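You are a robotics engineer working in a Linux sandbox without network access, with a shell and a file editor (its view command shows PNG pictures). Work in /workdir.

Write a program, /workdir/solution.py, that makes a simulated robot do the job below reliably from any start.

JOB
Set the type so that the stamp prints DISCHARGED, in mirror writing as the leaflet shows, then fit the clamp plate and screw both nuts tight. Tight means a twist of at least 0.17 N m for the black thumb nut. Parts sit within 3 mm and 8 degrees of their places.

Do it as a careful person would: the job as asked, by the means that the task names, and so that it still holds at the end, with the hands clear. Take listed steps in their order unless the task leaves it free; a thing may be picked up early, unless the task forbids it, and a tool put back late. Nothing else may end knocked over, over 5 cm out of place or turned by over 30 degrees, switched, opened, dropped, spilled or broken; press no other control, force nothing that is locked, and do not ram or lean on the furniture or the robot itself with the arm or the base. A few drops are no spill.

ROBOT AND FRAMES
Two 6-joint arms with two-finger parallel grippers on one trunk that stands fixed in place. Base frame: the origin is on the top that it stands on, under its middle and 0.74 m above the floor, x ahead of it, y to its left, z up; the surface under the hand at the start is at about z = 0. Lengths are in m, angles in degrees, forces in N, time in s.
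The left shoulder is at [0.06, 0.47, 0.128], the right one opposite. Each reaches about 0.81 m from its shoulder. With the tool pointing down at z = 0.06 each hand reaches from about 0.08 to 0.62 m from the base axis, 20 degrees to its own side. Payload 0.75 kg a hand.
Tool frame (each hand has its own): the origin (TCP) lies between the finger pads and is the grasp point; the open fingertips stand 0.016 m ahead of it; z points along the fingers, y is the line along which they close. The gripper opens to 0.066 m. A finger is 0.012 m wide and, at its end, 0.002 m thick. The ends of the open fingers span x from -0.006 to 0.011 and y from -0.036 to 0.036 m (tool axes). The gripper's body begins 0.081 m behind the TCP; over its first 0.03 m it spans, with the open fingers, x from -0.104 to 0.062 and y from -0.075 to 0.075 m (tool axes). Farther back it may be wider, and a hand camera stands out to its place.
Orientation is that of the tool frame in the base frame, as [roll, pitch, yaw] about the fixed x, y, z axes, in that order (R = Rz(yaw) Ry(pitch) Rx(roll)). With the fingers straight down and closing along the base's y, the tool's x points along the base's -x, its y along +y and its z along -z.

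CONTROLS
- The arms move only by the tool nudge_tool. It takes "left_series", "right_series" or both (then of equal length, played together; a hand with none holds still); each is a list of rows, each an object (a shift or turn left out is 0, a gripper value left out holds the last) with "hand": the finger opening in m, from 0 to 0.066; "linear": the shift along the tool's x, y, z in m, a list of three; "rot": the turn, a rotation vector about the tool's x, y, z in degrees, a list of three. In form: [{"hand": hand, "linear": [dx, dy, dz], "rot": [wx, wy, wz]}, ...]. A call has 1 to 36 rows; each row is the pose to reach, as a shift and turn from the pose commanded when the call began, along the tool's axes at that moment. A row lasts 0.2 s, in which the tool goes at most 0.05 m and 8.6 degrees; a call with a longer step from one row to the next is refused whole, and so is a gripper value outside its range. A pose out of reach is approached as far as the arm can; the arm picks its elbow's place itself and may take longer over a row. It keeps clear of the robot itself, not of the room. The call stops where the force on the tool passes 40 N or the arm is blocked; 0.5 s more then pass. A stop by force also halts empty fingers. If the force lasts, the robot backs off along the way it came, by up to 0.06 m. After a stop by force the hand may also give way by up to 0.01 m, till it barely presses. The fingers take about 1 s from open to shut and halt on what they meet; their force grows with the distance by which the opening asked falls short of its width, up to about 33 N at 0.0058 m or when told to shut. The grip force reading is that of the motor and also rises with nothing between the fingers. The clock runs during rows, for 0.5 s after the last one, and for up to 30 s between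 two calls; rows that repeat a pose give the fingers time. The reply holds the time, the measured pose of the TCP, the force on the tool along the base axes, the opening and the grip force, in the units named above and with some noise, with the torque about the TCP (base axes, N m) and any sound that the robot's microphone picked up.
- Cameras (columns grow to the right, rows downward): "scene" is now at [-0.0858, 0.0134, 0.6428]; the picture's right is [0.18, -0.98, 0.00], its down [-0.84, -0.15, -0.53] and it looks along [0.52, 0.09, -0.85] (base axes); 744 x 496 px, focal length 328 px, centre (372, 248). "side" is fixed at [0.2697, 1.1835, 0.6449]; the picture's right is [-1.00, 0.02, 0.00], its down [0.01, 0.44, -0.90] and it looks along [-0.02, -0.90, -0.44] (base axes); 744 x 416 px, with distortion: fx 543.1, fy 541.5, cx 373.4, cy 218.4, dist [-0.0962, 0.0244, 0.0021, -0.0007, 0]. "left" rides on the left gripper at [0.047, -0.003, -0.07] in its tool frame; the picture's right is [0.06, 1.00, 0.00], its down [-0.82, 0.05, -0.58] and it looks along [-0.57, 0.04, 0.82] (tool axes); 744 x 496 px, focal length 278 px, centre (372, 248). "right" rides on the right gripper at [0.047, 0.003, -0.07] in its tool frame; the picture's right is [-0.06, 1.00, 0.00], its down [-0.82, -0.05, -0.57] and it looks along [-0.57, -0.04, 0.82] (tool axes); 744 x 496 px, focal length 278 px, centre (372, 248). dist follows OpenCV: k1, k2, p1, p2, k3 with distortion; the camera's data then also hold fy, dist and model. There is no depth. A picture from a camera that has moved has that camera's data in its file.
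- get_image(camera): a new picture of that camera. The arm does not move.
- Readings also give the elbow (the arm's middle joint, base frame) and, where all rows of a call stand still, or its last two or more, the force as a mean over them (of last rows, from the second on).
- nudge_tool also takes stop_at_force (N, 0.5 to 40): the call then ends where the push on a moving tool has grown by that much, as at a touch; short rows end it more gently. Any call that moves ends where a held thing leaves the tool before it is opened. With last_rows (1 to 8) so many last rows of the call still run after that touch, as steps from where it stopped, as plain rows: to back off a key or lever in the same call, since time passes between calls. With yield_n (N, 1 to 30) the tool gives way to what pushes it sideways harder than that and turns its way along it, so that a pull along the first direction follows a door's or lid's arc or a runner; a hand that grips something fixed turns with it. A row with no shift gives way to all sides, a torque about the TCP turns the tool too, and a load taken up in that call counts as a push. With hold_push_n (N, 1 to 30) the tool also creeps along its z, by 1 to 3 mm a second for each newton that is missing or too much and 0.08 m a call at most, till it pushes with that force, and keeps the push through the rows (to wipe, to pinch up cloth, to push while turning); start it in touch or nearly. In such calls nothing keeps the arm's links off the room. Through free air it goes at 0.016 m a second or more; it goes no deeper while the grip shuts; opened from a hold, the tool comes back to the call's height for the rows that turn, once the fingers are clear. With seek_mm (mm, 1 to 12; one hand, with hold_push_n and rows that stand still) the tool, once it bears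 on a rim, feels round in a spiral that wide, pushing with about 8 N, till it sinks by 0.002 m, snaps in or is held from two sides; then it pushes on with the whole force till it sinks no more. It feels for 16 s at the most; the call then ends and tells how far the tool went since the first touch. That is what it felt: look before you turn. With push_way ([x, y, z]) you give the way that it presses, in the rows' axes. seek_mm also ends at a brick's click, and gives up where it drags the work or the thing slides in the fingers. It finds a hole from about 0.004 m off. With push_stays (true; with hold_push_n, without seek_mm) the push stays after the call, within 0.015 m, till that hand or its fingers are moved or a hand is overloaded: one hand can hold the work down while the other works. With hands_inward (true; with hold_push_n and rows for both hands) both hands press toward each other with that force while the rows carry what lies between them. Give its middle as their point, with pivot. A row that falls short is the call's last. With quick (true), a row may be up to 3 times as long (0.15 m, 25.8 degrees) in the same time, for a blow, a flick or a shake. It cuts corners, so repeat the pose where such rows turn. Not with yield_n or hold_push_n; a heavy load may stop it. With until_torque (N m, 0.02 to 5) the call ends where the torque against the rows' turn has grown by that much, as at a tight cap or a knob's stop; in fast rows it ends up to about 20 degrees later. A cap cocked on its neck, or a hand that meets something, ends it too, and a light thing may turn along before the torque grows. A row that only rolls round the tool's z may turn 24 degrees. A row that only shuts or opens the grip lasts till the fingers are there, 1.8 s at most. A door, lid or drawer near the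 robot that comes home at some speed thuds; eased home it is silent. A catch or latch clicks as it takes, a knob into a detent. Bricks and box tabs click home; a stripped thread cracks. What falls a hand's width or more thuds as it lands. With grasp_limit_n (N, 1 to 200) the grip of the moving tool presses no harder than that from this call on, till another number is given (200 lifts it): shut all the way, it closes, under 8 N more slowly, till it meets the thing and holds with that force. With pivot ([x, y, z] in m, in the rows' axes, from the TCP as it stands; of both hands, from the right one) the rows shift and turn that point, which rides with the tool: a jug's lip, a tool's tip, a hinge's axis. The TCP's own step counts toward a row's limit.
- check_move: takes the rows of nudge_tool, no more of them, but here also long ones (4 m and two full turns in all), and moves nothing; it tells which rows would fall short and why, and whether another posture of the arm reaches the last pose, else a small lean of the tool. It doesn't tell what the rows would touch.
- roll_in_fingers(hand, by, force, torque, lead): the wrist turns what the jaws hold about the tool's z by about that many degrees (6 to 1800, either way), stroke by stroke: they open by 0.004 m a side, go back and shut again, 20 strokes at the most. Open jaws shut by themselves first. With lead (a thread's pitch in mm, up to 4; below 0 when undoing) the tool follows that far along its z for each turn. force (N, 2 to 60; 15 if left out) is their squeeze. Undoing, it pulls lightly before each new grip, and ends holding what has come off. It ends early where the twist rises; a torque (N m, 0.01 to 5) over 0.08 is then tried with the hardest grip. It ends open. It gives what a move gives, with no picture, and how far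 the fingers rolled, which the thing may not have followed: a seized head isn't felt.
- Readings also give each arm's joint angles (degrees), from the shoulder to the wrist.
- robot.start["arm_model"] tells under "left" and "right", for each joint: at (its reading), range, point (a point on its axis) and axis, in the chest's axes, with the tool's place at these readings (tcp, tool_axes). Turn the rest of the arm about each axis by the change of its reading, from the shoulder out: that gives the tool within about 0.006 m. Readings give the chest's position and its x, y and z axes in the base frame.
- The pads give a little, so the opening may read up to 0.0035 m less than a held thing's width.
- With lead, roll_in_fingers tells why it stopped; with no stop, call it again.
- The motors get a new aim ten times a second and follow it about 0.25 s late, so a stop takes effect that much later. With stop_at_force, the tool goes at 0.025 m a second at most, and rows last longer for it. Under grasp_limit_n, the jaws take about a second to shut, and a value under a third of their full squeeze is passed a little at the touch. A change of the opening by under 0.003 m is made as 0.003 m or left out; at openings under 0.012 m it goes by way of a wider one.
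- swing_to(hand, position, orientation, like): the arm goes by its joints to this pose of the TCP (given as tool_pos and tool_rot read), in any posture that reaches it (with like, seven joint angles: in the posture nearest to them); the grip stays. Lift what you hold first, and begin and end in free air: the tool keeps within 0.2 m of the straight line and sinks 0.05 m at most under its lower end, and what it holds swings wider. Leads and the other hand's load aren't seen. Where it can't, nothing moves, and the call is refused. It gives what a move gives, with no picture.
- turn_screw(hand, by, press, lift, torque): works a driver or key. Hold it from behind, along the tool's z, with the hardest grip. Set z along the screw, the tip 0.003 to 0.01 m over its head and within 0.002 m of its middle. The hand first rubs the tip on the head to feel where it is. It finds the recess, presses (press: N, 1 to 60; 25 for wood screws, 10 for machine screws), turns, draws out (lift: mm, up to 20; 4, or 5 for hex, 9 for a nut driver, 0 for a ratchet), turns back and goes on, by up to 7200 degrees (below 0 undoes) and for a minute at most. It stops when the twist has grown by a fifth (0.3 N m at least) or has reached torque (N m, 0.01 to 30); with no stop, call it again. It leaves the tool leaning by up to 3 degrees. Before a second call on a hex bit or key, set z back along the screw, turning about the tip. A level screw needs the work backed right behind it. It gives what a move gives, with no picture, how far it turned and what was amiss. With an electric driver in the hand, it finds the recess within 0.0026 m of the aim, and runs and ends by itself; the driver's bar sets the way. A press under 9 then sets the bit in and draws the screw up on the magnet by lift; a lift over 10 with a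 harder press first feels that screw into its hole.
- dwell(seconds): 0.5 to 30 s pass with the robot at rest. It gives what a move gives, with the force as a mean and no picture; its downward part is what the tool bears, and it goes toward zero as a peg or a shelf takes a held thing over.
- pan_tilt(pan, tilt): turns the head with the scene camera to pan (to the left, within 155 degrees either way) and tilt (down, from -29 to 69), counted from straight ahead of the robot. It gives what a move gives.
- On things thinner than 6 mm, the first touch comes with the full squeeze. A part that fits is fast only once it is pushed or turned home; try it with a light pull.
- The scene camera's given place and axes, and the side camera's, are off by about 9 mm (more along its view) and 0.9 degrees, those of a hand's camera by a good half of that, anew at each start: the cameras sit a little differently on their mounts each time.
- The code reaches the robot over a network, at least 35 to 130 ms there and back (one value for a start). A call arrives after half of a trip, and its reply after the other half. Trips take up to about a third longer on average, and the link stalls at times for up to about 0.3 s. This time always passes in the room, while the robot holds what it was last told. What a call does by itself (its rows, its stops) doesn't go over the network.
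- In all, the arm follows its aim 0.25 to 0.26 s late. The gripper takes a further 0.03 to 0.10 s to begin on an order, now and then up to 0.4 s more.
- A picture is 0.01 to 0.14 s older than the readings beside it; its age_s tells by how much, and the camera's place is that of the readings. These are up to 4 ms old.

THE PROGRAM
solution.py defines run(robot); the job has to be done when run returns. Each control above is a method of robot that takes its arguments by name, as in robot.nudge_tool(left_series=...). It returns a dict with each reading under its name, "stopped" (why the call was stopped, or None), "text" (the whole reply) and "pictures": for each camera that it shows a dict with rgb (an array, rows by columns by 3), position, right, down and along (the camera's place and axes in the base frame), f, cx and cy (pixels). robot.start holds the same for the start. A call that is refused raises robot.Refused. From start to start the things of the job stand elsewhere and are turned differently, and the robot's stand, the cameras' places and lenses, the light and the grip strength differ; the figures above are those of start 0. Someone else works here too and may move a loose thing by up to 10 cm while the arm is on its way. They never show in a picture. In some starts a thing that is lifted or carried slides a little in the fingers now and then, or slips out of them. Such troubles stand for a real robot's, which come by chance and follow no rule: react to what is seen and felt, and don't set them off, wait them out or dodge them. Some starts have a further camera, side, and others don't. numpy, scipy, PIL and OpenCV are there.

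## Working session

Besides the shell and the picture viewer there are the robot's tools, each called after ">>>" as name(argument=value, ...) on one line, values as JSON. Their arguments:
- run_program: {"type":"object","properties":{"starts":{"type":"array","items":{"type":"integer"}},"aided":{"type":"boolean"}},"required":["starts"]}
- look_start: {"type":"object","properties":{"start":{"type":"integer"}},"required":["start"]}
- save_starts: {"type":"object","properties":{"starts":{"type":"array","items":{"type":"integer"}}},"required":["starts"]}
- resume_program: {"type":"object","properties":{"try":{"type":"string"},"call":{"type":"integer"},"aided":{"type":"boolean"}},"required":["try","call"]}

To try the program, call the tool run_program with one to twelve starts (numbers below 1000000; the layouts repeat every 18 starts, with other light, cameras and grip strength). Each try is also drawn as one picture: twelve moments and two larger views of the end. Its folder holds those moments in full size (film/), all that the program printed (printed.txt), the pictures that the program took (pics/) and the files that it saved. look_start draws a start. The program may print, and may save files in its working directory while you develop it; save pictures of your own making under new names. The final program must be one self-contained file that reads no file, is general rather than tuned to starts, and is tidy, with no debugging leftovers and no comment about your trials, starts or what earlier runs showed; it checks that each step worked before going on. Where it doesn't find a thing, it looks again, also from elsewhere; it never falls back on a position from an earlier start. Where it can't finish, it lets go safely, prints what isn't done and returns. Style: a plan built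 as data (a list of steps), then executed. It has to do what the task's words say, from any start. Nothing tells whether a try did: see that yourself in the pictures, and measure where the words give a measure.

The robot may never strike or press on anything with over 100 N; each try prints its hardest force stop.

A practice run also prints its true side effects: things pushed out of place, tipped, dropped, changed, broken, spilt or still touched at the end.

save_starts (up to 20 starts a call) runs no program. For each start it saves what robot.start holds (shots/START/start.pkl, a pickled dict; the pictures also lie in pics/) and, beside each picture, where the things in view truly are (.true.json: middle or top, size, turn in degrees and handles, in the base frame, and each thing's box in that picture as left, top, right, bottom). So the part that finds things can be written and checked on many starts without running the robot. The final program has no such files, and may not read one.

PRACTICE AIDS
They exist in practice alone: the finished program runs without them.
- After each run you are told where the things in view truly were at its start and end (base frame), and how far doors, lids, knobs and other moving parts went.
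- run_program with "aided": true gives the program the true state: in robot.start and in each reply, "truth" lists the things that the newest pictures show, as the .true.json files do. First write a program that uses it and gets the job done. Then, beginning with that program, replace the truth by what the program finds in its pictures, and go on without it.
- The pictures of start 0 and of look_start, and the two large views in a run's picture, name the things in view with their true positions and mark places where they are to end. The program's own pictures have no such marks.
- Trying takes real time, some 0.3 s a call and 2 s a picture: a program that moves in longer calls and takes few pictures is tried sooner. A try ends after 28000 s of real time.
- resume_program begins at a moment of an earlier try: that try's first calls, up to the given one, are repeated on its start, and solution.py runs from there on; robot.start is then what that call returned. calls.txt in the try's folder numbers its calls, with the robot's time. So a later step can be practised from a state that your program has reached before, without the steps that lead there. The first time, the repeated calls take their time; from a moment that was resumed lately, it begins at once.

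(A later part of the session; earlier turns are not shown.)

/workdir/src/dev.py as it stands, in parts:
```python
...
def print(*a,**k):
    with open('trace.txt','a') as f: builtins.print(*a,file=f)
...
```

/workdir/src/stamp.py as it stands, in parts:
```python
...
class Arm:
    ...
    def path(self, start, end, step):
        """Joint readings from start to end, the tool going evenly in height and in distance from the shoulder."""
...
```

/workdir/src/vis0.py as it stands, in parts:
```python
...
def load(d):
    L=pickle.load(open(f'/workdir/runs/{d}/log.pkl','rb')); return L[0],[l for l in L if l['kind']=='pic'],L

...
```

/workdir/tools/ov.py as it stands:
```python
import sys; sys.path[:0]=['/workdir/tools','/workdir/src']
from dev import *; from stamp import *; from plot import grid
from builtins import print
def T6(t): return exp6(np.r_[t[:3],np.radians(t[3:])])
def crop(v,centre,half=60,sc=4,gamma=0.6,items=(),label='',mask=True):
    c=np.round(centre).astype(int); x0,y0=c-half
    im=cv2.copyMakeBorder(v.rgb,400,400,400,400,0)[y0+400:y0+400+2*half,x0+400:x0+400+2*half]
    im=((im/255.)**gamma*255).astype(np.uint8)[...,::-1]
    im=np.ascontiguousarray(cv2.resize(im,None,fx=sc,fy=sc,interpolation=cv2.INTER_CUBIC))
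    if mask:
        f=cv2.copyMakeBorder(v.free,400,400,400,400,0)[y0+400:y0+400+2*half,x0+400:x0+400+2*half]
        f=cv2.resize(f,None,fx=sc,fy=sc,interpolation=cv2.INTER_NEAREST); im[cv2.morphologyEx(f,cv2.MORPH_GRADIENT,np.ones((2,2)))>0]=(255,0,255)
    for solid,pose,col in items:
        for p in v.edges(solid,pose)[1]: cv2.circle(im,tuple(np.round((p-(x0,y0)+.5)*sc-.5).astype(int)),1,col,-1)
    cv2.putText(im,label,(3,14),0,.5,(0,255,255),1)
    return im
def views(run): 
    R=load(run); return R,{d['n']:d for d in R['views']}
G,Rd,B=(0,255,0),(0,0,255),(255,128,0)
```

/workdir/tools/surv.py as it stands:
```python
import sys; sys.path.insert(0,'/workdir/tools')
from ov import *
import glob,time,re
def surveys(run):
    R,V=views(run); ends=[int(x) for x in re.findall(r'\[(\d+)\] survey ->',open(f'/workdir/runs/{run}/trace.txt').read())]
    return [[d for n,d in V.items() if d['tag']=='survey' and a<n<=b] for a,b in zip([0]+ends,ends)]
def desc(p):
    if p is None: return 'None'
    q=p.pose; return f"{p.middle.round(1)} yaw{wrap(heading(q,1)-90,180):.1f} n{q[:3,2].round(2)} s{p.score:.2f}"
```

```bash
cd /workdir && cat /tmp/t33.py; tail -60 runs/040_start297/trace.txt | cut -c1-220; cat src/dev.py
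```

```text
import sys; sys.path[:0]=['/workdir/tools','/tmp']
from surv import *
R=load('040_start297')
for n,name,kw,r in R['log'][-26:-8]:
    if name in('nudge_tool','swing_to'): print(n,name[:5],r['left_tool_pos'],r['left_gripper_width'],r['left_wrist_force'],r['stopped'],'|',r['text'].split('\n')[0][:230])
!! set letter 8, G: something is in the left hand's way
[922] recover 
 [954] survey -> 
    <slug E [  4.9 248.1  23.8] hd137 ln0 s1.01>
    <slug T [-55. 180.  24.] hd-0 ln0 s0.96>
    <slug N [  45.3 -180.    24.1] hd1 ln1 s0.95>
    <slug D [  89.5 -222.1   23.9] hd-11 ln0 s0.92>
    <nut None [ 47.  217.2  16.5] hd-0 ln0 s0.77>
    <nut None [ 126.7 -144.1   16.2] hd0 ln0 s0.72>
    <slug None [-172.6   31.1    5.5] hd68 ln90 s0.50>
    <plate None [110.6   0.   19.9] hd-0 ln0 s0.66> cpu25
== [954] set letter 8, G t=1790
[954] fetch <slug None [-172.6   31.1    5.5] hd68 ln90 s0.50> []
 [956] allows -> True
 [957] allows -> True
 [957] take <grip left ax2 op40.0 <slug None [-172.6   31.1    5.5] hd68 ln90 s0.50> held [   1.1   15.    12.4   29.5  110.4 -110.7]>
  [961] see_resting -> <slug None [-172.8   30.9    5.5] hd69 ln90 s0.76><view n961 s0.55>
  [963] see_resting -> <slug None [-172.8   30.9    5.6] hd69 ln90 s0.75><view n963 s0.52>
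!! set letter 8, G: something is in the left hand's way
[965] recover 
 [997] survey -> 
    <slug E [  4.9 248.1  23.8] hd137 ln0 s0.97>
    <slug N [  45.3 -180.1   24. ] hd-1 ln0 s0.96>
    <slug T [-55.7 180.1  23.7] hd2 ln0 s0.93>
    <slug D [  89.5 -222.1   23.8] hd-11 ln0 s0.91>
    <nut None [ 127.4 -144.3   16.4] hd-0 ln0 s0.77>
    <slug None [-172.5   31.3    5.6] hd69 ln90 s0.72>
    <nut None [ 47.1 217.1  16.2] hd-0 ln0 s0.70>
    <plate None [110.4  -0.1  19.9] hd0 ln1 s0.75> cpu24
== [997] set letter 8, G t=1884
[997] fetch <slug None [-172.5   31.3    5.6] hd69 ln90 s0.72> []
 [999] allows -> True
 [1000] allows -> True
 [1000] take <grip left ax2 op40.0 <slug None [-172.5   31.3    5.6] hd69 ln90 s0.72> held [   1.1   15.    12.2   29.4  110.3 -111.1]>
!! set letter 8, G: the left arm did not get through: None
[1002] recover 
 [1035] survey -> 
    <slug T [-55.4 180.1  23.9] hd1 ln0 s0.97>
    <slug E [  5.  247.9  23.8] hd138 ln0 s0.97>
    <slug N [  45.1 -180.1   24. ] hd-1 ln0 s0.93>
    <slug D [  89.4 -222.    23.8] hd-11 ln0 s0.91>
    <nut None [ 127.3 -144.1   16.1] hd0 ln0 s0.73>
    <nut None [ 47.2 216.9  16.2] hd-0 ln0 s0.68>
    <slug None [-172.2   31.5    5.8] hd69 ln90 s0.55>
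    <plate None [110.3  -0.1  20.2] hd-0 ln1 s0.65> cpu24
== [1035] set letter 8, G t=1977
[1035] fetch <slug None [-172.2   31.5    5.8] hd69 ln90 s0.55> []
 [1037] allows -> True
 [1038] allows -> True
 [1038] take <grip left ax2 op40.0 <slug None [-172.2   31.5    5.8] hd69 ln90 s0.55> held [   1.1   15.    12.3   29.5  110.2 -111. ]>
  [1042] see_resting -> <slug None [-172.8   30.9    5.7] hd69 ln90 s0.78><view n1042 s0.55>
  [1044] see_resting -> <slug None [-173.    30.9    5.7] hd69 ln90 s0.72><view n1044 s0.51>
  [1048] settle -> False [-5.1  1.2  4.4 -0.2 -0.1 -0.3]
  [1049] lower -> 0.4 STOP F[-1.  -0.6  3.8] err[0.2 7.9 0.4]
!! set letter 8, G: the left arm did not get through: None
!! let go: the left arm did not get through: None
!! let go: the left arm did not get through: None
!! let go: the left arm did not get through: None
!! Not done: set letter 8, G; set letter 9, E; set letter 10, D; check the type
cpu 495 rss 710
import os,resource,pickle,time,sys,traceback,cv2,numpy as np
import stamp
np.set_printoptions(precision=2,suppress=True,linewidth=190)
class Rec:
    def __init__(s,robot):
        s._r=robot; s.start=robot.start; s.Refused=robot.Refused; s.n=0; s.log=[]; s.truth={}; s.views={}; s.tag=''
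    def __getattr__(s,name):
        f=getattr(s._r,name)
        def call(**kw):
            s.n+=1
            r=f(**kw)
            if name=='get_image': s.last_truth=r.get('truth')
            s.log.append((s.n,name,{k:v for k,v in kw.items() if 'series' not in k},{k:v for k,v in r.items() if k not in('pictures','truth')}))
            return r
        return call
REC=None
_snap=stamp.Arm.snap
def meta(v):
    d={k:x for k,x in v.__dict__.items() if k not in('gradient','edge_maps','layers','rgb','free')}
    d['free']=cv2.imencode('.png',v.free)[1]; return d
def snap(a):
    v=_snap(a); v.side=a.side; v.n=a.robot.n; v.tag=a.robot.tag; v.truth=a.robot.last_truth
    os.makedirs('views',exist_ok=True); cv2.imwrite(f'views/{v.n}.png',v.rgb,[cv2.IMWRITE_PNG_COMPRESSION,1])
    a.robot.views[v.n]=meta(v); return v
stamp.Arm.snap=snap
_place=stamp.Arm.place
def place(a,v,*x,**k):
    r=_place(a,v,*x,**k); job=a.robot.job; v.mount=a.mount
    v.grip=job.grip and (job.grip.part.kind,job.grip.part.letter,job.grip.held)
    a.robot.views[v.n]=meta(v); return r
stamp.Arm.place=place
_read=stamp.Arm.read
def read(a,reply):
    a.reply=reply; return _read(a,reply)
stamp.Arm.read=read
def dump(rec,**extra):
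    pickle.dump(dict(views=list(rec.views.values()),log=rec.log,**extra),open('rec.pkl','wb'))
def view_of(d):
    rgb=cv2.imdecode(d['rgb'],-1) if 'rgb' in d else cv2.imread(f"/workdir/runs/{d['run']}/views/{d['n']}.png")
    v=stamp.View(rgb,d['focal'],d['pose']); v.free=cv2.imdecode(d['free'],-1)
    for k in d:
        if k not in('rgb','free'): setattr(v,k,d[k])
    return v
def load(run):
    R=pickle.load(open(f'/workdir/runs/{run}/rec.pkl','rb'))
    for d in R['views']: d['run']=run
    return R

def truths(R):
    out={}
    for th in [d['truth'] for d in R['views']]+[R['scene']['truth']]:
        for t in th or []:
            if 'slug' in t['name'] or 'nut' in t['name']:
                p=np.array(t['centre'])*1e3-R['H']; n=t['name'].split()[1].upper() if 'slug' in t['name'] else 'nut'
                if abs(p[1])<500: out[n,round(p[0]/8),round(p[1]/8)]=(n,p,t['yaw']+90,t['tilt'])
    L=[]
    for o in out.values():
        if all(np.linalg.norm(o[1]-l[1])>5 for l in L): L.append(o)
    return L

# ---- tracing
def brief(x):
    if isinstance(x,stamp.Part): return f"<{x.kind} {x.letter} {x.middle.round(1)} hd{stamp.heading(x.pose):.0f} ln{stamp.lean(x.pose):.0f} s{x.score:.2f}>"
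    if isinstance(x,stamp.Grip): return f"<grip {x.arm.side} ax{x.axis} op{x.opening} {brief(x.part)} held {tw(x.held)}>"
    if isinstance(x,stamp.Arm): return x.side
    if isinstance(x,stamp.View): return f"<view n{x.n} s{getattr(x,'score',0):.2f}>"
    if isinstance(x,np.ndarray) and x.shape==(4,4): return f"P{x[:3,3].round(1)}h{stamp.heading(x):.0f}l{stamp.lean(x):.0f}"
    if isinstance(x,(list,tuple)): return '['+' '.join(brief(y) for y in x)+']'
    if isinstance(x,(float,np.floating)): return f'{x:.2f}'
    return str(x)[:60]
def tw(p):
    t=stamp.log6(p); return np.r_[t[:3],np.degrees(t[3:])].round(1)
DEPTH=[0]
import builtins
def print(*a,**k):
    with open('trace.txt','a') as f: builtins.print(*a,file=f)
def loud(*a):
    print('!!',*a); builtins.print(*a)
stamp.print=loud
def trace(cls,name,after=None,before=True):
    f=getattr(cls,name)
    def g(s,*a,**k):
        rob=s.robot; t0=time.process_time()
        if before: print(' '*DEPTH[0]+f"[{rob.n}] {name} "+' '.join(brief(x) for x in a))
        DEPTH[0]+=1; old=rob.tag; rob.tag=name
        try: r=f(s,*a,**k)
        finally: DEPTH[0]-=1; rob.tag=old
        if after: print(' '*DEPTH[0]+f"[{rob.n}] {name} -> {after(s,r,*a)}"+(f" cpu{time.process_time()-t0:.0f}" if time.process_time()-t0>3 else ''))
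        return r
    g.__name__=name; setattr(cls,name,g)
def instrument():
    J=stamp.Job; A=stamp.Arm
    trace(J,'calibrate',lambda s,r,side:f"off {np.degrees(s.arms[side].offsets).round(1)} n{len(s.arms[side].sightings)}",False)
    trace(J,'survey',lambda s,r:'\n    '+'\n    '.join(brief(p) for p in s.parts if not p.fitted),False)
    pass
    trace(J,'fetch',lambda s,r,*a:brief(r)); trace(J,'take',lambda s,r,g:f'{tw(g.held)} s{g.part.score:.2f}'); trace(J,'put_down'); trace(J,'recover')
    trace(J,'see_resting',lambda s,r,p,v:brief(p)+brief(v[-1]),False)
    hd=lambda s:f"{tw(s.grip.held)} s{s.grip.part.score:.2f} w{s.grip.arm.opening:.1f} "
    trace(J,'still_held',lambda s,r,v:f"{r} "+hd(s)+brief(v),False); trace(J,'study_held',lambda s,r:hd(s),False)
    trace(A,'seek',lambda s,r,*a:f"{r} {s.tool[:3,3].round(1)} "+str([v for k,v in s.reply.items() if 'since' in k])+(s.reply['stopped'] or '')[28:60],False)
    trace(A,'twist',lambda s,r,*a:f"{a[0]:.0f} {r and r[:60]} j7 {np.degrees(s.q[5]):.1f} Mz{s.reply[s.side+'_moment'][2]} F{s.force.round(1)} {s.tool[:3,3].round(1)} w{s.opening:.1f}",False)
    trace(J,'see_holder',lambda s,r,v:f'{tw(r)} {brief(v)}',False)
    trace(A,'lower',lambda s,r,*a:f"{r:.1f} {'STOP' if s.reply['stopped'] else ''} F{s.force.round(1)} err{(s.tool[:3,3]-a[0][:3,3]).round(1)}",False)
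    trace(A,'settle',lambda s,r,*a:f"{r} {tw(inv(a[0])@s.tool)}",False)
    _ss=J.see_seated
    def ss(s,part,seat,views):
        seen=stamp.fit_resting(part.at(seat),views,0.7,2); r=_ss(s,part,seat,views)
        print(' '*DEPTH[0]+f"[{s.robot.n}] seated {r} s{seen.score:.2f} {tw(inv(seat)@seen.pose)}"); return r
    J.see_seated=ss
    trace(A,'touch',lambda s,r,*a:f"{r:.1f}",False)
    _rl=stamp.read_letter
    def rl(views,x,y,z,*a):
        r=_rl(views,x,y,z,*a)
        if sys._getframe(1).f_code.co_name=='misprints': print(f"   read {r[1]} m{r[2]:.2f} l{r[3]:.2f} hd{stamp.heading(r[0]):.0f} {(r[0][:2,3]-(x,y)).round(1)}")
        return r
    stamp.read_letter=rl
    trace(A,'allows',lambda s,r,*a:r,False)
    for n in ('straighten','check_type','fit_plate','start_nut','tighten_nut','check_all'):
        if hasattr(J,n): trace(J,n,lambda s,r,*a:'ok')
from numpy.linalg import inv,norm
def state(job):
    d={k:v for k,v in job.__dict__.items() if k!='robot'}; return d
_play=stamp.Arm.play
def play(a,aims,*x,**k):
    q0=a.q; aim0=a.aim; r=_play(a,aims,*x,**k)
    a.robot.plays.append((a.robot.n,a.side,a.robot.tag,q0,aim0,aims[-1],a.q,len(aims),r,a.lag.copy())); return r
stamp.Arm.play=play
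def save_state(job):
    rob=job.robot; job.robot=None
    for a in job.arms.values(): a.robot=None; a.finger_sightings=[]; a.reply={k:v for k,v in a.reply.items() if k not in('pictures','truth')}
    pickle.dump(job,open(f'state_{rob.n}.pkl','wb'))
    job.robot=rob
    for a in job.arms.values(): a.robot=rob
def main(robot,steps=None,attempts=None,resume=None):
    instrument(); rob=Rec(robot); rob.plays=[]
    if resume:
        job=pickle.load(open('/workdir/runs/%s/state_%d.pkl'%resume,'rb')); job.robot=rob; rob.n=resume[1]
        for a in job.arms.values(): a.robot=rob
        for p in job.parts: p.solid=stamp.SOLIDS[p.kind]
    else: job=stamp.Job(rob)
    rob.job=job
    def saving(name,f):
        def g(job,*a):
            if job.surveys: save_state(job); print(f"== [{rob.n}] {name} t={max(a.reply['t'] for a in job.arms.values()):.0f}")
            return f(job,*a)
        return g
    steps=[(n,saving(n,getattr(stamp.Job,f.__name__)),a) for n,f,a in (steps or stamp.plan())]
    try: stamp.execute(job,steps,**({'attempts':attempts} if attempts else {}))
    except Exception: loud(traceback.format_exc()[-900:])
    finally: dump(rob,plays=rob.plays); save_state(job); print('cpu',round(time.process_time()),'rss',resource.getrusage(0).ru_maxrss//1024)

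# ---- fault injection (practice only): opens the jaws in mid-carry
def inject(robot,chances,seed=0,most=None):
    rng=np.random.default_rng([seed,int(abs(sum(robot.start['left_joint angles']))*1000),int(robot.start['pictures']['scene']['rgb'].sum())%100000])
    S=dict(grip=None,left=None,count={})
    inner=stamp.Arm.play
    def play(a,aims,opening=None,**k):
        g=a.robot.job.grip
        if g is None or g.arm is not a or opening is not None or k: return inner(a,aims,opening,**k)
        if g is not S['grip']:
            kind=g.part.kind
            go=rng.random()<chances.get(kind,0) and S['count'].get(kind,0)<(most or {}).get(kind,99)
            S.update(grip=g,left=int(rng.integers(6,26 if kind=='nut' else 36)) if go else None)
        if S['left'] is None: return inner(a,aims)
        if S['left']>len(aims):
            S['left']-=len(aims); return inner(a,aims)
        n=max(S['left'],1); S['left']=None; S['count'][g.part.kind]=S['count'].get(g.part.kind,0)+1
        inner(a,aims[:n]); inner(a,[a.aim]*4,g.width+(12 if g.part.kind=='slug' else 5)); inner(a,[a.aim]*4,0)
        loud(f'DROP {g.part.kind} {g.part.letter} at {g.part.at(a.tool@g.held).middle.round()} w{a.opening:.0f}')
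        a.lose_command()
        return 'dropped on purpose'
    stamp.Arm.play=play

def inject_over_holder(robot,chance,most,seed=0):
    rng=np.random.default_rng([seed,int(abs(sum(robot.start['left_joint angles']))*1000)])
    S=dict(grip=None,go=False,count=0)
    inner=stamp.Arm.play
    def play(a,aims,opening=None,**k):
        g=a.robot.job.grip
        if g is None or g.arm is not a or opening is not None or k or g.part.kind!='slug': return inner(a,aims,opening,**k)
        if g is not S['grip']: S.update(grip=g,go=rng.random()<chance and S['count']<most)
        P=np.array([a.tool_at(q)[:3,3] for q in aims]); zone=np.flatnonzero((abs(P[:,0])<35)&(abs(P[:,1])<80)&(P[:,2]>128))
        if not S['go'] or not len(zone): return inner(a,aims)
        n=int(rng.choice(zone))+1; S['go']=False; S['count']+=1
        inner(a,aims[:n]); inner(a,[a.aim]*4,g.width+12); inner(a,[a.aim]*4,0)
        print(f'!! DROP {g.part.kind} {g.part.letter} at {g.part.at(a.tool@g.held).middle.round()} w{a.opening:.0f}')
        a.lose_command()
        return 'forced'
    stamp.Arm.play=play
```

```bash
cd /workdir && wc -l runs/040_start305/trace.txt; cat runs/040_start305/printed.txt | cut -c1-200 | tail -40
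```

```text
457 runs/040_start305/trace.txt
set letter 5, H: the left arm did not get through: forced
set letter 5, H: a slug is not where it was
set letter 5, H: a slug has turned in the fingers
set letter 5, H: the fingers do not get down round a slug
set letter 5, H: the right arm did not get through: stopped in row 5 (right hand): the held thing left the tool; the commanded pose is now the measured one
set letter 5, H: a slug does not go into its place
set letter 5, H: the left arm did not get through: forced
set letter 5, H: the left arm did not get through: forced
set letter 5, H: something is in the left hand's way
set letter 5, H: the left arm did not get through: None
Not done: set letter 5, H; set letter 6, A; set letter 7, R; set letter 8, G; set letter 9, E; set letter 10, D; check the type
```

```bash
cd /workdir && awk '/set letter 5, H t=/{f=1} f' runs/040_start305/trace.txt | grep -v "allows\|still_held\|see_resting\|settle\|<nut\|<plate" | cut -c1-170 | head -190
```

```text
== [168] set letter 5, H t=306
[168] fetch <slug H [58.3 36.9 24. ] hd122 ln0 s0.96> [P[ 0.  -6.7 72. ]h0l0 P[ 0.  -6.7 72. ]h180l0]
 [170] take <grip left ax0 op26.0 <slug H [58.3 36.9 24. ] hd122 ln0 s0.96> held [   4.5    0.    32.9  122.1 -122.1  -10.6]>
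  [177] lower -> -1.7  F[ 0.2 -0.5  1.3] err[ 0.4  0.9 -1.7]
 [182] take -> [   6.6   -0.    32.7  121.5 -121.5  -11.8] s0.44
[182] fetch -> P[ 0.  -6.7 72. ]h180l0
!! DROP slug H at [ 18.   7. 131.] w0
!! set letter 5, H: the left arm did not get through: forced
[185] recover 
 [217] survey -> 
    <slug D [  -7.  -245.2   24. ] hd13 ln0 s1.04>
    <slug A [ 154.7 -246.9   24. ] hd-148 ln0 s1.03>
    <slug N [  45.3 -180.    24. ] hd-0 ln0 s1.02>
    <slug T [-55.1 179.9  24.1] hd-0 ln0 s1.01>
    <slug G [  56.3 -108.9   24. ] hd101 ln0 s0.95>
    <slug R [ 98.7 322.5  23.8] hd130 ln0 s0.94>
    <slug None [ -0.5 351.6   5.7] hd171 ln90 s0.77>
== [217] set letter 5, H t=372
[217] fetch <slug None [ -0.5 351.6   5.7] hd171 ln90 s0.77> []
 [220] take <grip left ax0 op26.0 <slug None [ -0.5 351.6   5.7] hd171 ln90 s0.77> held [ 16.8   0.   22.6 -92.5 -92.7  50.5]>
!! set letter 5, H: a slug is not where it was
[223] recover 
 [255] survey -> 
    <slug A [ 154.6 -247.2   24.2] hd-147 ln0 s1.02>
    <slug G [  56.1 -109.    24. ] hd102 ln0 s1.01>
    <slug N [  45.2 -180.3   24.2] hd-0 ln0 s1.00>
    <slug R [ 98.5 322.4  24. ] hd131 ln0 s0.98>
    <slug D [  -7.1 -245.    24. ] hd13 ln1 s0.96>
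    <slug T [-55.7 180.4  23.8] hd0 ln1 s0.93>
    <slug None [ 75.7 394.7   5.5] hd167 ln90 s0.80>
    <slug None [ 34.  -21.5  16. ] hd50 ln90 s0.71>
== [255] set letter 5, H t=460
[255] fetch <slug None [ 75.7 394.7   5.5] hd167 ln90 s0.80> []
 [258] take <grip left ax0 op26.0 <slug None [ 75.7 394.7   5.5] hd167 ln90 s0.80> held [ 16.8  -0.   22.7 -92.7 -92.9  50.3]>
  [264] lower -> 0.5  F[-0.7  1.5  4.2] err[1.3 1.  0.5]
 [267] take -> [ 18.1   0.   23.2 -92.8 -92.8  50.4] s0.71
 [267] put_down P[ 95. 255.  10.]h0l0
   [274] lower -> 2.6  F[-1.7  1.4  7.3] err[ 0.5 -0.9  2.6]
  [274] touch -> 0.6
[281] fetch -> None
[281] fetch <slug None [ 34.  -21.5  16. ] hd50 ln90 s0.71> []
 [284] take <grip right ax0 op41.2 <slug None [ 34.  -21.5  16. ] hd50 ln90 s0.71> held [ -9.7 -11.7  18.  -91.1  55.6 -26.4]>
  [291] lower -> -1.1  F[-0.1 -0.4  2.5] err[-0.2 -0.2 -1.1]
 [294] take -> [-14.4  -2.5  18.5 -84.4  81.7 -56.4] s0.21
 [294] put_down P[-78.  -27.1  15.5]h-150l90
  [305] study_held -> [-18.3  -2.5  16.7 -56.2  53.1 -75.8] s0.35 w14.8 
!! set letter 5, H: a slug has turned in the fingers
[305] recover 
 [307] put_down P[ -24.  -180.    15.5]h90l90
   [313] lower -> 3.3 STOP F[-0.6  0.3  2.5] err[-0.9  1.3  3.3]
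  [313] touch -> 1.3
 [348] survey -> 
    <slug D [  -7.  -244.9   23.8] hd14 ln0 s1.02>
    <slug A [ 154.8 -246.8   24. ] hd-148 ln0 s1.02>
    <slug G [  56.3 -108.7   24. ] hd101 ln0 s1.00>
    <slug T [-55.3 180.   24. ] hd-0 ln0 s1.00>
    <slug N [  45.  -180.2   24.1] hd-1 ln0 s0.98>
    <slug E [ 96.8 254.5  23.8] hd180 ln0 s0.98>
    <slug R [ 98.5 322.2  23.7] hd131 ln0 s0.92>
    <slug None [  -8.1 -180.3   15.7] hd93 ln90 s0.76>
    <slug None [-157.4  -36.5    5.5] hd96 ln91 s0.75>
== [348] set letter 5, H t=644
[348] fetch <slug None [-157.4  -36.5    5.5] hd96 ln91 s0.75> []
 [351] take <grip right ax0 op26.0 <slug None [-157.4  -36.5    5.5] hd96 ln91 s0.75> held [  -6.9   -0.    25.9 -101.1  101.1  -41.4]>
  [358] lower -> 6.6  F[-0.2 -0.3  2.2] err[-0.9  3.   6.6]
!! set letter 5, H: the fingers do not get down round a slug
[358] recover 
 [389] survey -> 
    <slug A [ 154.7 -247.    24.1] hd-148 ln0 s1.03>
    <slug N [  45.4 -179.9   24. ] hd-0 ln0 s1.02>
    <slug E [ 97.  254.7  24. ] hd180 ln0 s1.01>
    <slug D [  -7.  -245.1   24. ] hd14 ln1 s1.01>
    <slug T [-55.1 179.8  24. ] hd-0 ln0 s1.00>
    <slug R [ 98.7 322.5  24.1] hd131 ln0 s0.93>
    <slug G [  56.4 -108.7   23.9] hd102 ln0 s0.92>
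    <slug None [  -8.2 -180.1   15.4] hd93 ln90 s0.81>
    <slug None [-156.9  -35.8    5.6] hd97 ln90 s0.75>
== [389] set letter 5, H t=730
[389] fetch <slug None [-156.9  -35.8    5.6] hd97 ln90 s0.75> []
 [392] take <grip right ax0 op26.0 <slug None [-156.9  -35.8    5.6] hd97 ln90 s0.75> held [ 22.   -0.   11.6 -69.3 -69.   69.6]>
  [398] lower -> 0.0  F[0.1 0.4 0.5] err[-0.5 -0.6  0. ]
 [401] take -> [ 21.5  -0.   11.  -69.8 -69.8  69. ] s0.57
 [401] put_down P[-72.9 -23.   15.5]h-60l90
   [408] lower -> 2.0  F[-0.9 -0.8  5.6] err[-0.1 -0.   2. ]
   [409] lower -> 3.5  F[-0.7 -2.4  8.9] err[-0.1  0.1  3.5]
  [409] touch -> -0.0
 [415] take <grip right ax0 op26.0 <slug None [-85.4 -29.3  15.6] hd-60 ln90 s0.69> held [ 16.7   0.   22.7 -92.9 -92.8  50.3]>
  [425] lower -> -0.5  F[-0.2 -0.3  1.1] err[-0.3 -1.1 -0.5]
 [428] take -> [ 18.1  -0.   22.5 -93.  -93.   50.3] s0.62
 [428] put_down P[-85. -30.  10.]h120l0
   [435] lower -> 2.8  F[-0.2 -0.8  6.1] err[0.4 1.5 2.8]
  [435] touch -> 0.8
[442] fetch -> None cpu4
[442] fetch <slug None [  -8.2 -180.1   15.4] hd93 ln90 s0.81> []
 [444] take <grip right ax0 op26.0 <slug None [  -8.2 -180.1   15.4] hd93 ln90 s0.81> held [ 20.1   0.   24.9 -93.  -92.8  50.4]>
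  [451] lower -> -0.8  F[0.9 1.3 1.7] err[ 0.5 -0.3 -0.8]
 [454] take -> [ 21.   -0.1  24.7 -92.7 -92.6  50.3] s0.60
 [454] put_down P[ -10. -180.   10.]h90l0
   [460] lower -> 2.5 STOP F[0.4 0.9 1. ] err[0.2 1.3 2.5]
  [460] touch -> 0.5
[467] fetch -> None
[467] fetch <slug H [  -9.  -178.6   23.9] hd90 ln0 s0.64> [P[ 0.  -6.7 72. ]h0l0 P[ 0.  -6.7 72. ]h180l0]
 [469] take <grip right ax0 op26.0 <slug H [  -9.  -178.6   23.9] hd90 ln0 s0.64> held [  0.2  -0.   33.2 127.2 127.2   0.3]>
  [475] lower -> -0.7  F[0.1 0.7 1.2] err[ 0.4 -0.1 -0.7]
!! set letter 5, H: the right arm did not get through: stopped in row 5 (right hand): the held thing left the tool; the commanded pose is now the measured one
[477] recover 
 [510] survey -> 
    <slug A [ 154.7 -247.2   24.2] hd-148 ln0 s1.03>
    <slug H [ -10.6 -179.6   24.2] hd90 ln0 s1.03>
    <slug N [  45.2 -180.2   24.1] hd0 ln0 s1.01>
    <slug G [  56.  -108.7   23.8] hd102 ln0 s1.01>
    <slug D [  -7.  -245.3   24.2] hd14 ln0 s1.00>
    <slug R [ 98.5 322.4  23.9] hd131 ln0 s0.93>
    <slug E [ 96.7 254.5  23.7] hd180 ln1 s0.93>
    <slug I [-85.4 -29.6  23.9] hd119 ln0 s0.92>
    <slug T [-55.7 180.1  23.7] hd2 ln0 s0.91>
== [510] set letter 5, H t=930
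[510] fetch <slug H [ -10.6 -179.6   24.2] hd90 ln0 s1.03> [P[ 0.  -6.7 72. ]h0l0 P[ 0.  -6.7 72. ]h180l0]
 [513] take <grip right ax0 op26.0 <slug H [ -10.6 -179.6   24.2] hd90 ln0 s1.03> held [  0.3   0.1  33.2 127.2 127.2  -0.2]>
  [519] lower -> 0.4  F[ 0.7 -0.2  1.2] err[ 0.4 -0.1  0.4]
 [522] take -> [  0.1   0.   33.6 127.3 127.3  -0. ] s0.43
[522] fetch -> P[ 0.  -6.7 72. ]h0l0
[527] see_holder -> [-0.3 -0.5 -0.5 -0.  -0.2  0.1] <view n527 s0.54>
[536] lower -> 5.9  F[ 0.2 -2.5 12.3] err[0.3 0.2 5.9]
[539] see_holder -> [-0.4 -0.5 -0.5 -0.1 -0.2  0.1] <view n539 s0.53>
[544] lower -> 6.0  F[-0.8 -1.1 13. ] err[0.6 0.1 6. ]
[546] seek -> True [ -0.5  -6.5 115.5] []
[549] see_holder -> [ 0. -0.  0. -0.  0.  0.] <view n549 s0.50>
[558] lower -> 5.7  F[ 1.1 -2.1 12.6] err[0.4 0.  5.7]
[561] see_holder -> [-0. -0.  0. -0.  0.  0.] <view n561 s0.50>
[570] lower -> 5.6  F[ 0.3 -3.2 13.2] err[ 0.4 -0.1  5.6]
[572] seek -> True [ -0.8  -6.4 115.5] []
[580] study_held -> [  -0.6   -0.3   34.8 -127.  -126.8    0.4] s0.49 w14.8 
[585] see_holder -> [ 0.  0.  0. -0.  0. -0.] <view n585 s0.49>
[590] lower -> 2.6  F[ 1.3 -0.9  7.3] err[ 1.6 -0.2  2.6]
[593] see_holder -> [ 0.2 -0.2 -0.3 -0.   0.1 -0.1] <view n593 s0.53>
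[597] lower -> 2.9  F[ 0.2 -1.9  8.5] err[ 0.2 -0.5  2.9]
[599] seek -> True [  1.5  -6.1 113.9] []
[602] see_holder -> [ 0.9 -0.2  0.2  0.1  0.5 -0. ] <view n602 s0.56>
[604] lower -> 2.3  F[-1.  -0.9 10.1] err[0.5 0.1 2.3]
!! set letter 5, H: a slug does not go into its place
[605] recover 
 [607] put_down P[-85.  30.  10.]h0l0
   [613] lower -> 0.5  F[ 0.1 -1.1  4.1] err[ 0.2 -0.1  0.5]
   [614] lower -> 2.0  F[0.1 0.2 6.6] err[ 0.1 -0.   2. ]
  [614] touch -> -1.5
 [650] survey -> 
    <slug A [ 154.8 -246.8   24. ] hd-148 ln0 s1.03>
    <slug D [  -7.1 -244.9   23.8] hd14 ln0 s0.99>
    <slug T [-55.4 180.1  23.9] hd-0 ln0 s0.99>
    <slug N [  44.9 -179.9   24. ] hd-0 ln0 s0.98>
    <slug E [ 96.7 254.6  23.9] hd-180 ln0 s0.98>
    <slug I [-85.8 -28.4  24.1] hd121 ln0 s0.97>
    <slug G [  56.2 -108.7   24. ] hd99 ln0 s0.97>
    <slug H [-85.9  30.6  24.1] hd1 ln0 s0.96>
    <slug R [ 98.4 322.2  23.9] hd131 ln0 s0.91>
== [650] set letter 5, H t=1176
[650] fetch <slug H [-85.9  30.6  24.1] hd1 ln0 s0.96> [P[ 0.  -6.7 72. ]h0l0 P[ 0.  -6.7 72. ]h180l0]
 [652] take <grip left ax0 op26.0 <slug H [-85.9  30.6  24.1] hd1 ln0 s0.96> held [  0.2  -0.1  33.2 127.2 127.2   0.5]>
  [659] lower -> -1.0  F[-0.6 -1.   0.1] err[-0.6  1.2 -1. ]
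 [663] take -> [ -0.8   0.   33.1 127.  127.    0.5] s0.45
[663] fetch -> P[ 0.  -6.7 72. ]h0l0
!! DROP slug H at [ -0.  -6. 127.] w0
!! set letter 5, H: the left arm did not get through: forced
[666] recover 
 [698] survey -> 
    <slug I [-84.9 -28.2  24.4] hd119 ln0 s1.04>
    <slug D [  -7.  -245.2   24. ] hd13 ln0 s1.04>
    <slug N [  45.4 -179.9   24. ] hd-1 ln0 s1.03>
    <slug E [ 96.9 255.   24.1] hd-179 ln0 s1.02>
    <slug A [ 154.8 -246.9   24.1] hd-148 ln0 s1.02>
    <slug T [-55.  179.8  24.1] hd-1 ln0 s0.99>
    <slug R [ 98.7 322.6  23.8] hd130 ln0 s0.96>
    <slug G [  56.4 -108.8   24. ] hd102 ln0 s0.88>
    <slug None [-57.5  61.5  15.5] hd-168 ln90 s0.80>
== [698] set letter 5, H t=1264
[698] fetch <slug None [-57.5  61.5  15.5] hd-168 ln90 s0.80> []
 [701] take <grip left ax2 op40.0 <slug None [-57.5  61.5  15.5] hd-168 ln90 s0.80> held [   3.    15.    11.7    0.1 -127.2  127.3]>
  [708] lower -> -0.7  F[0.8 0.3 1.3] err[-0.   0.7 -0.7]
 [711] take -> [   2.7   14.9   11.2    0.  -127.2  127.2] s0.54
 [711] put_down P[-78.   47.9  15.5]h-150l90
   [717] lower -> 2.1  F[-0.6  0.4  4.5] err[ 0.3 -0.2  2.1]
   [718] lower -> 3.6  F[-0.9  2.6  7.9] err[ 0.3 -0.3  3.6]
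  [718] touch -> 0.1
 [724] take <grip left ax0 op26.0 <slug None [-85.1  59.9  15.3] hd-150 ln90 s0.53> held [ 16.7  -0.   22.7 -92.8 -92.8  50.3]>
  [730] lower -> -0.1  F[-0.5  2.3  3.7] err[ 0.2 -0.1 -0.1]
 [733] take -> [ 16.5   0.   22.4 -92.6 -92.6  50.6] s0.69
 [733] put_down P[-85.  75.  10.]h60l0
   [740] lower -> 2.6  F[-1.3  2.5  6.2] err[ 0.5 -0.2  2.6]
  [740] touch -> 0.6
```

```bash
cd /workdir && OMP_NUM_THREADS=1 python /tmp/t33.py
```

```text
1030 nudge [0.3003, 0.4679, 0.2748] 0.0658 [0.5, 0.4, 0.2] None | t: 1973.3
1032 nudge [0.3003, 0.4679, 0.2748] 0.0658 [0.8, 0.2, 0.6] None | t: 1975.3
1034 nudge [0.3003, 0.4679, 0.2748] 0.0658 [0.3, -0.7, 0.2] None | t: 1977.2
1036 nudge [0.3003, 0.4679, 0.2748] 0.0658 [-0.2, 0.9, -0.9] None | t: 2002.6
1039 nudge [0.152, 0.1111, 0.1706] 0.0398 [-0.6, 2.5, 0.0] None | t: 2012.2
1040 nudge [0.0177, 0.0656, 0.0676] 0.0398 [-0.2, -2.2, 0.4] None | t: 2015.8
1041 swing [0.0177, 0.0654, 0.0676] 0.0398 [-1.0, -2.0, 0.4] None | t: 2016.6
1043 nudge [0.0181, 0.0657, 0.0339] 0.0398 [-0.5, -0.2, 0.6] None | t: 2017.7
1045 nudge [0.0185, 0.0652, 0.0336] 0.0398 [-0.9, -1.0, 1.4] None | t: 2018.8
1046 nudge [0.0185, 0.0652, 0.0333] 0.0398 [0.1, 0.1, 0.9] None | t: 2019.8
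```

```bash
cd /workdir && ls runs/040_start305 | head -30; python - <<'E'
import cv2,numpy as np
ims=[cv2.imread(f'/workdir/runs/040_start305/views/{n}.png')[:,:,::-1] for n in (527,549,585,602)]
cv2.imwrite('/tmp/m.png',np.vstack([np.hstack(ims[:2]),np.hstack(ims[2:])]))
E
awk '/\[740\] touch/{f=1} f' runs/040_start305/trace.txt | grep -v "allows\|still_held\|see_resting\|settle\|<nut\|<plate" | cut -c1-170 | head -90
```

```text
calls.txt
film
film.png
pics
printed.txt
rec.pkl
solution.py
state_108.pkl
state_132.pkl
state_168.pkl
state_217.pkl
state_255.pkl
state_348.pkl
state_389.pkl
state_510.pkl
state_52.pkl
state_650.pkl
state_698.pkl
state_76.pkl
state_793.pkl
state_811.pkl
trace.txt
views
  [740] touch -> 0.6
[747] fetch -> None cpu3
[747] fetch <slug H [-85.1  74.6  24.2] hd61 ln0 s0.65> [P[ 0.  -6.7 72. ]h0l0 P[ 0.  -6.7 72. ]h180l0]
 [749] take <grip left ax0 op26.0 <slug H [-85.1  74.6  24.2] hd61 ln0 s0.65> held [  0.2   0.   33.2 127.1 127.1   0.2]>
  [755] lower -> -1.3  F[-0.1 -1.3  1.2] err[-0.3  0.3 -1.3]
 [758] take -> [  -1.     0.    30.3 -127.  -127.     0.5] s0.46
[758] fetch -> P[ 0.  -6.7 72. ]h0l0
!! DROP slug H at [ -8.   0. 132.] w0
!! set letter 5, H: the left arm did not get through: forced
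[761] recover 
 [793] survey -> 
    <slug A [ 154.7 -247.2   24.2] hd-147 ln0 s1.04>
    <slug G [  56.3 -108.7   23.7] hd102 ln0 s1.02>
    <slug N [  45.5 -180.2   24.1] hd0 ln0 s0.99>
    <slug D [  -6.9 -245.2   24.1] hd14 ln0 s0.99>
    <slug R [ 98.5 322.4  23.9] hd131 ln0 s0.94>
    <slug E [ 96.7 254.6  23.8] hd-180 ln0 s0.94>
    <slug T [-55.6 180.4  23.7] hd0 ln1 s0.92>
    <slug I [-84.9 -29.3  24. ] hd121 ln0 s0.91>
    <slug None [-172.    49.3   10.1] hd-44 ln98 s0.66>
== [793] set letter 5, H t=1423
[793] fetch <slug None [-172.    49.3   10.1] hd-44 ln98 s0.66> []
 [796] take <grip left ax2 op40.0 <slug None [-172.    49.3   10.1] hd-44 ln98 s0.66> held [  3.8 -14.8   6.9 -51.4 -77.7 -86.1]>
!! set letter 5, H: something is in the left hand's way
[803] recover 
!! set letter 5, H: the left arm did not get through: None
!! Not done: set letter 5, H; set letter 6, A; set letter 7, R; set letter 8, G; set letter 9, E; set letter 10, D; check the type
cpu 298 rss 558
```

View /tmp/m.png

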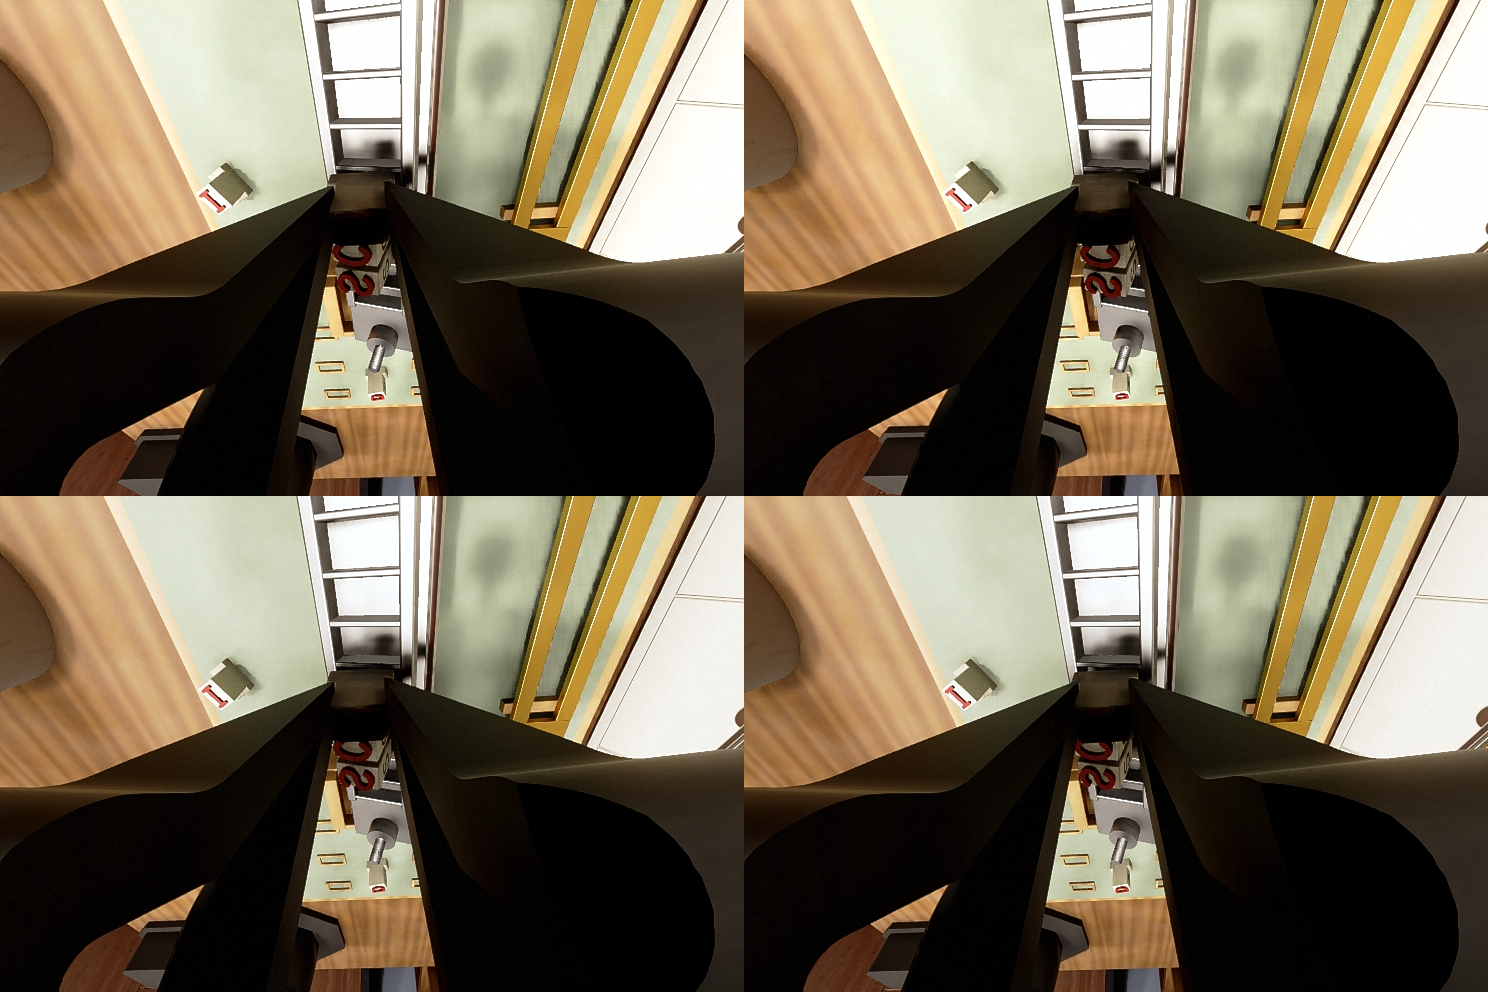

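```bash
cd /workdir && cat > /tmp/t33.py <<'E'
import sys; sys.path[:0]=['/workdir/tools','/tmp']
from surv import *
R=load('040_start297')
for n,name,kw,r in R['log'][-14:]:
    if name in('nudge_tool','swing_to'): print(n,name[:5],r['left_tool_pos'],r['left_tool_rot'],r['left_gripper_width'],r['left_wrist_force'],r['stopped'])
print(R['log'][-1][3]['text'][-900:])
for n,name,kw,r in R['log']:
    if n in (1037,1038): print(r['text'][:500])
R=load('040_start305')
for n,name,kw,r in R['log'][-12:]:
    if name in('nudge_tool','swing_to'): print(n,name[:5],r['left_tool_pos'],r['left_tool_rot'],r['left_gripper_width'],r['left_wrist_force'],r['stopped'])
print(R['log'][-1][3]['text'][-900:])
E
OMP_NUM_THREADS=1 python /tmp/t33.py; ls runs/040_start297/film
```

```text
1041 swing [0.0177, 0.0654, 0.0676] [177.4, -30.2, -106.4] 0.0398 [-1.0, -2.0, 0.4] None
1043 nudge [0.0181, 0.0657, 0.0339] [177.4, -29.9, -106.4] 0.0398 [-0.5, -0.2, 0.6] None
1045 nudge [0.0185, 0.0652, 0.0336] [177.4, -30.3, -106.1] 0.0398 [-0.9, -1.0, 1.4] None
1046 nudge [0.0185, 0.0652, 0.0333] [177.4, -30.3, -106.0] 0.0398 [0.1, 0.1, 0.9] None
1047 nudge [0.0185, 0.0652, 0.0333] [177.4, -30.3, -106.0] 0.0398 [0.8, 0.3, 0.0] None
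1048 nudge [0.0185, 0.0652, 0.0333] [177.4, -30.3, -106.0] 0.0398 [-0.5, 0.2, 1.8] None
1049 nudge [0.019, 0.0705, 0.0181] [177.1, -28.5, -106.4] 0.0398 [-1.0, -0.6, 3.8] stopped in row 3 (left hand): the force on the tool changed by as much as was asked; the commanded pose now lies on the row's line, as far along as the tool got
1050 nudge [0.0202, 0.0704, 0.0178] [177.2, -28.4, -105.9] 0.0288 [-0.4, 0.4, 2.4] None
1051 nudge [0.0204, 0.0714, 0.0195] [177.2, -28.2, -105.7] 0.0288 [0.5, -1.1, -2.1] None
1052 nudge [0.0197, 0.0713, 0.0194] [177.2, -28.2, -105.8] 0.0288 [0.5, -0.4, -1.8] None
1053 nudge [0.0197, 0.0713, 0.0194] [177.2, -28.2, -105.8] 0.0288 [0.3, -0.1, -1.4] None
1054 nudge [0.0197, 0.0713, 0.0194] [177.2, -28.2, -105.8] 0.0288 [-0.2, -0.3, -1.4] None
4]
left_tool_rot: [177.2, -28.2, -105.8]
left_wrist_force: [-0.2, -0.3, -1.4]
left_moment: [0.03, 0.02, -0.01]
left_gripper_width: 0.0288
left_gripper_force: 33.6
left_joint angles: [91.0, 9.1, 0.0, 128.0, 31.4, 18.7, 136.8]
left_elbow: [0.0581, 0.364, 0.415]
left hand out of reach, approached as far as the arm can: row 1 (row 1: the arm would meet the robot's body; short by 0.018 m and 1.0 degrees)
right_tool_pos: [0.2984, -0.4709, 0.2796]
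right_tool_rot: [-179.7, 0.1, -179.7]
right_wrist_force: [0.9, -0.3, 0.5]
right_moment: [0.0, 0.01, -0.03]
right_gripper_width: 0.0655
right_gripper_force: 0.1
right_joint angles: [0.0, -22.1, 0.0, 102.3, -0.3, 99.7, -0.4]
right_elbow: [0.0022, -0.4703, 0.4279]
left joints allow a turn about the tool's z of: [0.0, 0.0]
chest position: [-0.0001, -0.0001, 0.1279]
chest axes: [[1.0, 0.0, 0.0], [0.0, 1.0, 0.0], [0.0, 0.0, 1.0]]
head pan, tilt: [0.0, 58.1]
every row is in reach
every row is in reach
800 nudge [0.0688, 0.0331, 0.0579] [178.2, -18.7, -129.0] 0.04 [0.3, -1.2, 1.2] None
802 nudge [0.0675, 0.035, 0.0548] [177.5, -18.4, -128.7] 0.04 [-0.2, 0.2, 0.7] None
803 nudge [0.0676, 0.0352, 0.0525] [177.5, -18.4, -128.2] 0.04 [0.0, -0.3, 0.8] None
804 nudge [0.0667, 0.0354, 0.0518] [177.1, -18.5, -127.7] 0.0501 [-0.2, -0.1, 0.2] None
805 nudge [0.0663, 0.0371, 0.1106] [176.9, -18.1, -129.4] 0.0501 [0.0, -0.2, -1.3] None
806 nudge [0.2965, 0.3033, 0.1625] [-176.2, 2.5, 133.4] 0.0661 [1.9, -1.8, 0.1] None
807 nudge [0.2794, 0.4223, 0.1636] [-178.9, -1.0, 92.0] 0.0661 [1.6, -0.9, 0.3] None
808 nudge [0.2794, 0.4223, 0.1636] [-178.9, -1.0, 92.0] 0.0661 [0.8, -0.8, 0.4] None
809 nudge [0.2794, 0.4223, 0.1636] [-178.9, -1.0, 92.0] 0.0661 [0.6, -0.7, -0.1] None
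810 swing [0.2803, 0.4214, 0.1624] [-179.1, -0.7, 92.1] 0.0661 [0.9, -0.4, 0.5] None
811 nudge [0.2998, 0.4672, 0.2741] [-179.6, -0.7, 179.9] 0.0661 [-0.5, 0.6, -1.0] None
t: 1484.1
left_tool_pos: [0.2998, 0.4672, 0.2741]
left_tool_rot: [-179.6, -0.7, 179.9]
left_wrist_force: [-0.5, 0.6, -1.0]
left_moment: [-0.01, -0.01, -0.03]
left_gripper_width: 0.0661
left_gripper_force: 0.1
left_joint angles: [0.3, -21.5, 0.0, 102.9, 0.4, 99.3, 0.2]
left_elbow: [0.006, 0.4702, 0.429]
right_tool_pos: [0.2974, -0.4686, 0.2791]
right_tool_rot: [-180.0, -0.2, -179.9]
right_wrist_force: [-1.3, -0.8, -1.7]
right_moment: [0.01, -0.05, 0.02]
right_gripper_width: 0.0658
right_gripper_force: 0.1
right_joint angles: [0.3, -22.1, 0.0, 102.4, 0.0, 99.9, 0.1]
right_elbow: [0.0022, -0.4698, 0.4281]
left joints allow a turn about the tool's z of: [170.0, -170.0]
chest position: [-0.0001, -0.0001, 0.128]
chest axes: [[1.0, 0.0, 0.0], [0.0, 1.0, 0.0], [0.0, 0.0, 1.0]]
head pan, tilt: [0.0, 57.9]
00_0s.png
01_49s.png
02_100s.png
03_191s.png
04_305s.png
05_449s.png
06_691s.png
07_938s.png
08_1191s.png
09_1470s.png
10_1728s.png
11_2028s.png
```

```bash
cd /workdir && python - <<'E'
import cv2,numpy as np
a=cv2.imread('/workdir/runs/040_start297/film/11_2028s.png'); print(a.shape)
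ims=[cv2.imread(f'/workdir/runs/040_start297/views/{n}.png')[:,:,::-1] for n in (1042,1044)]
b=cv2.imread('/workdir/start0/pics/000_side.png')
cv2.imwrite('/tmp/m.png',np.vstack([np.hstack(ims),np.hstack([cv2.resize(a,(744,496)),cv2.resize(b,(744,496))])]))
E
```

```text
(400, 640, 3)
```

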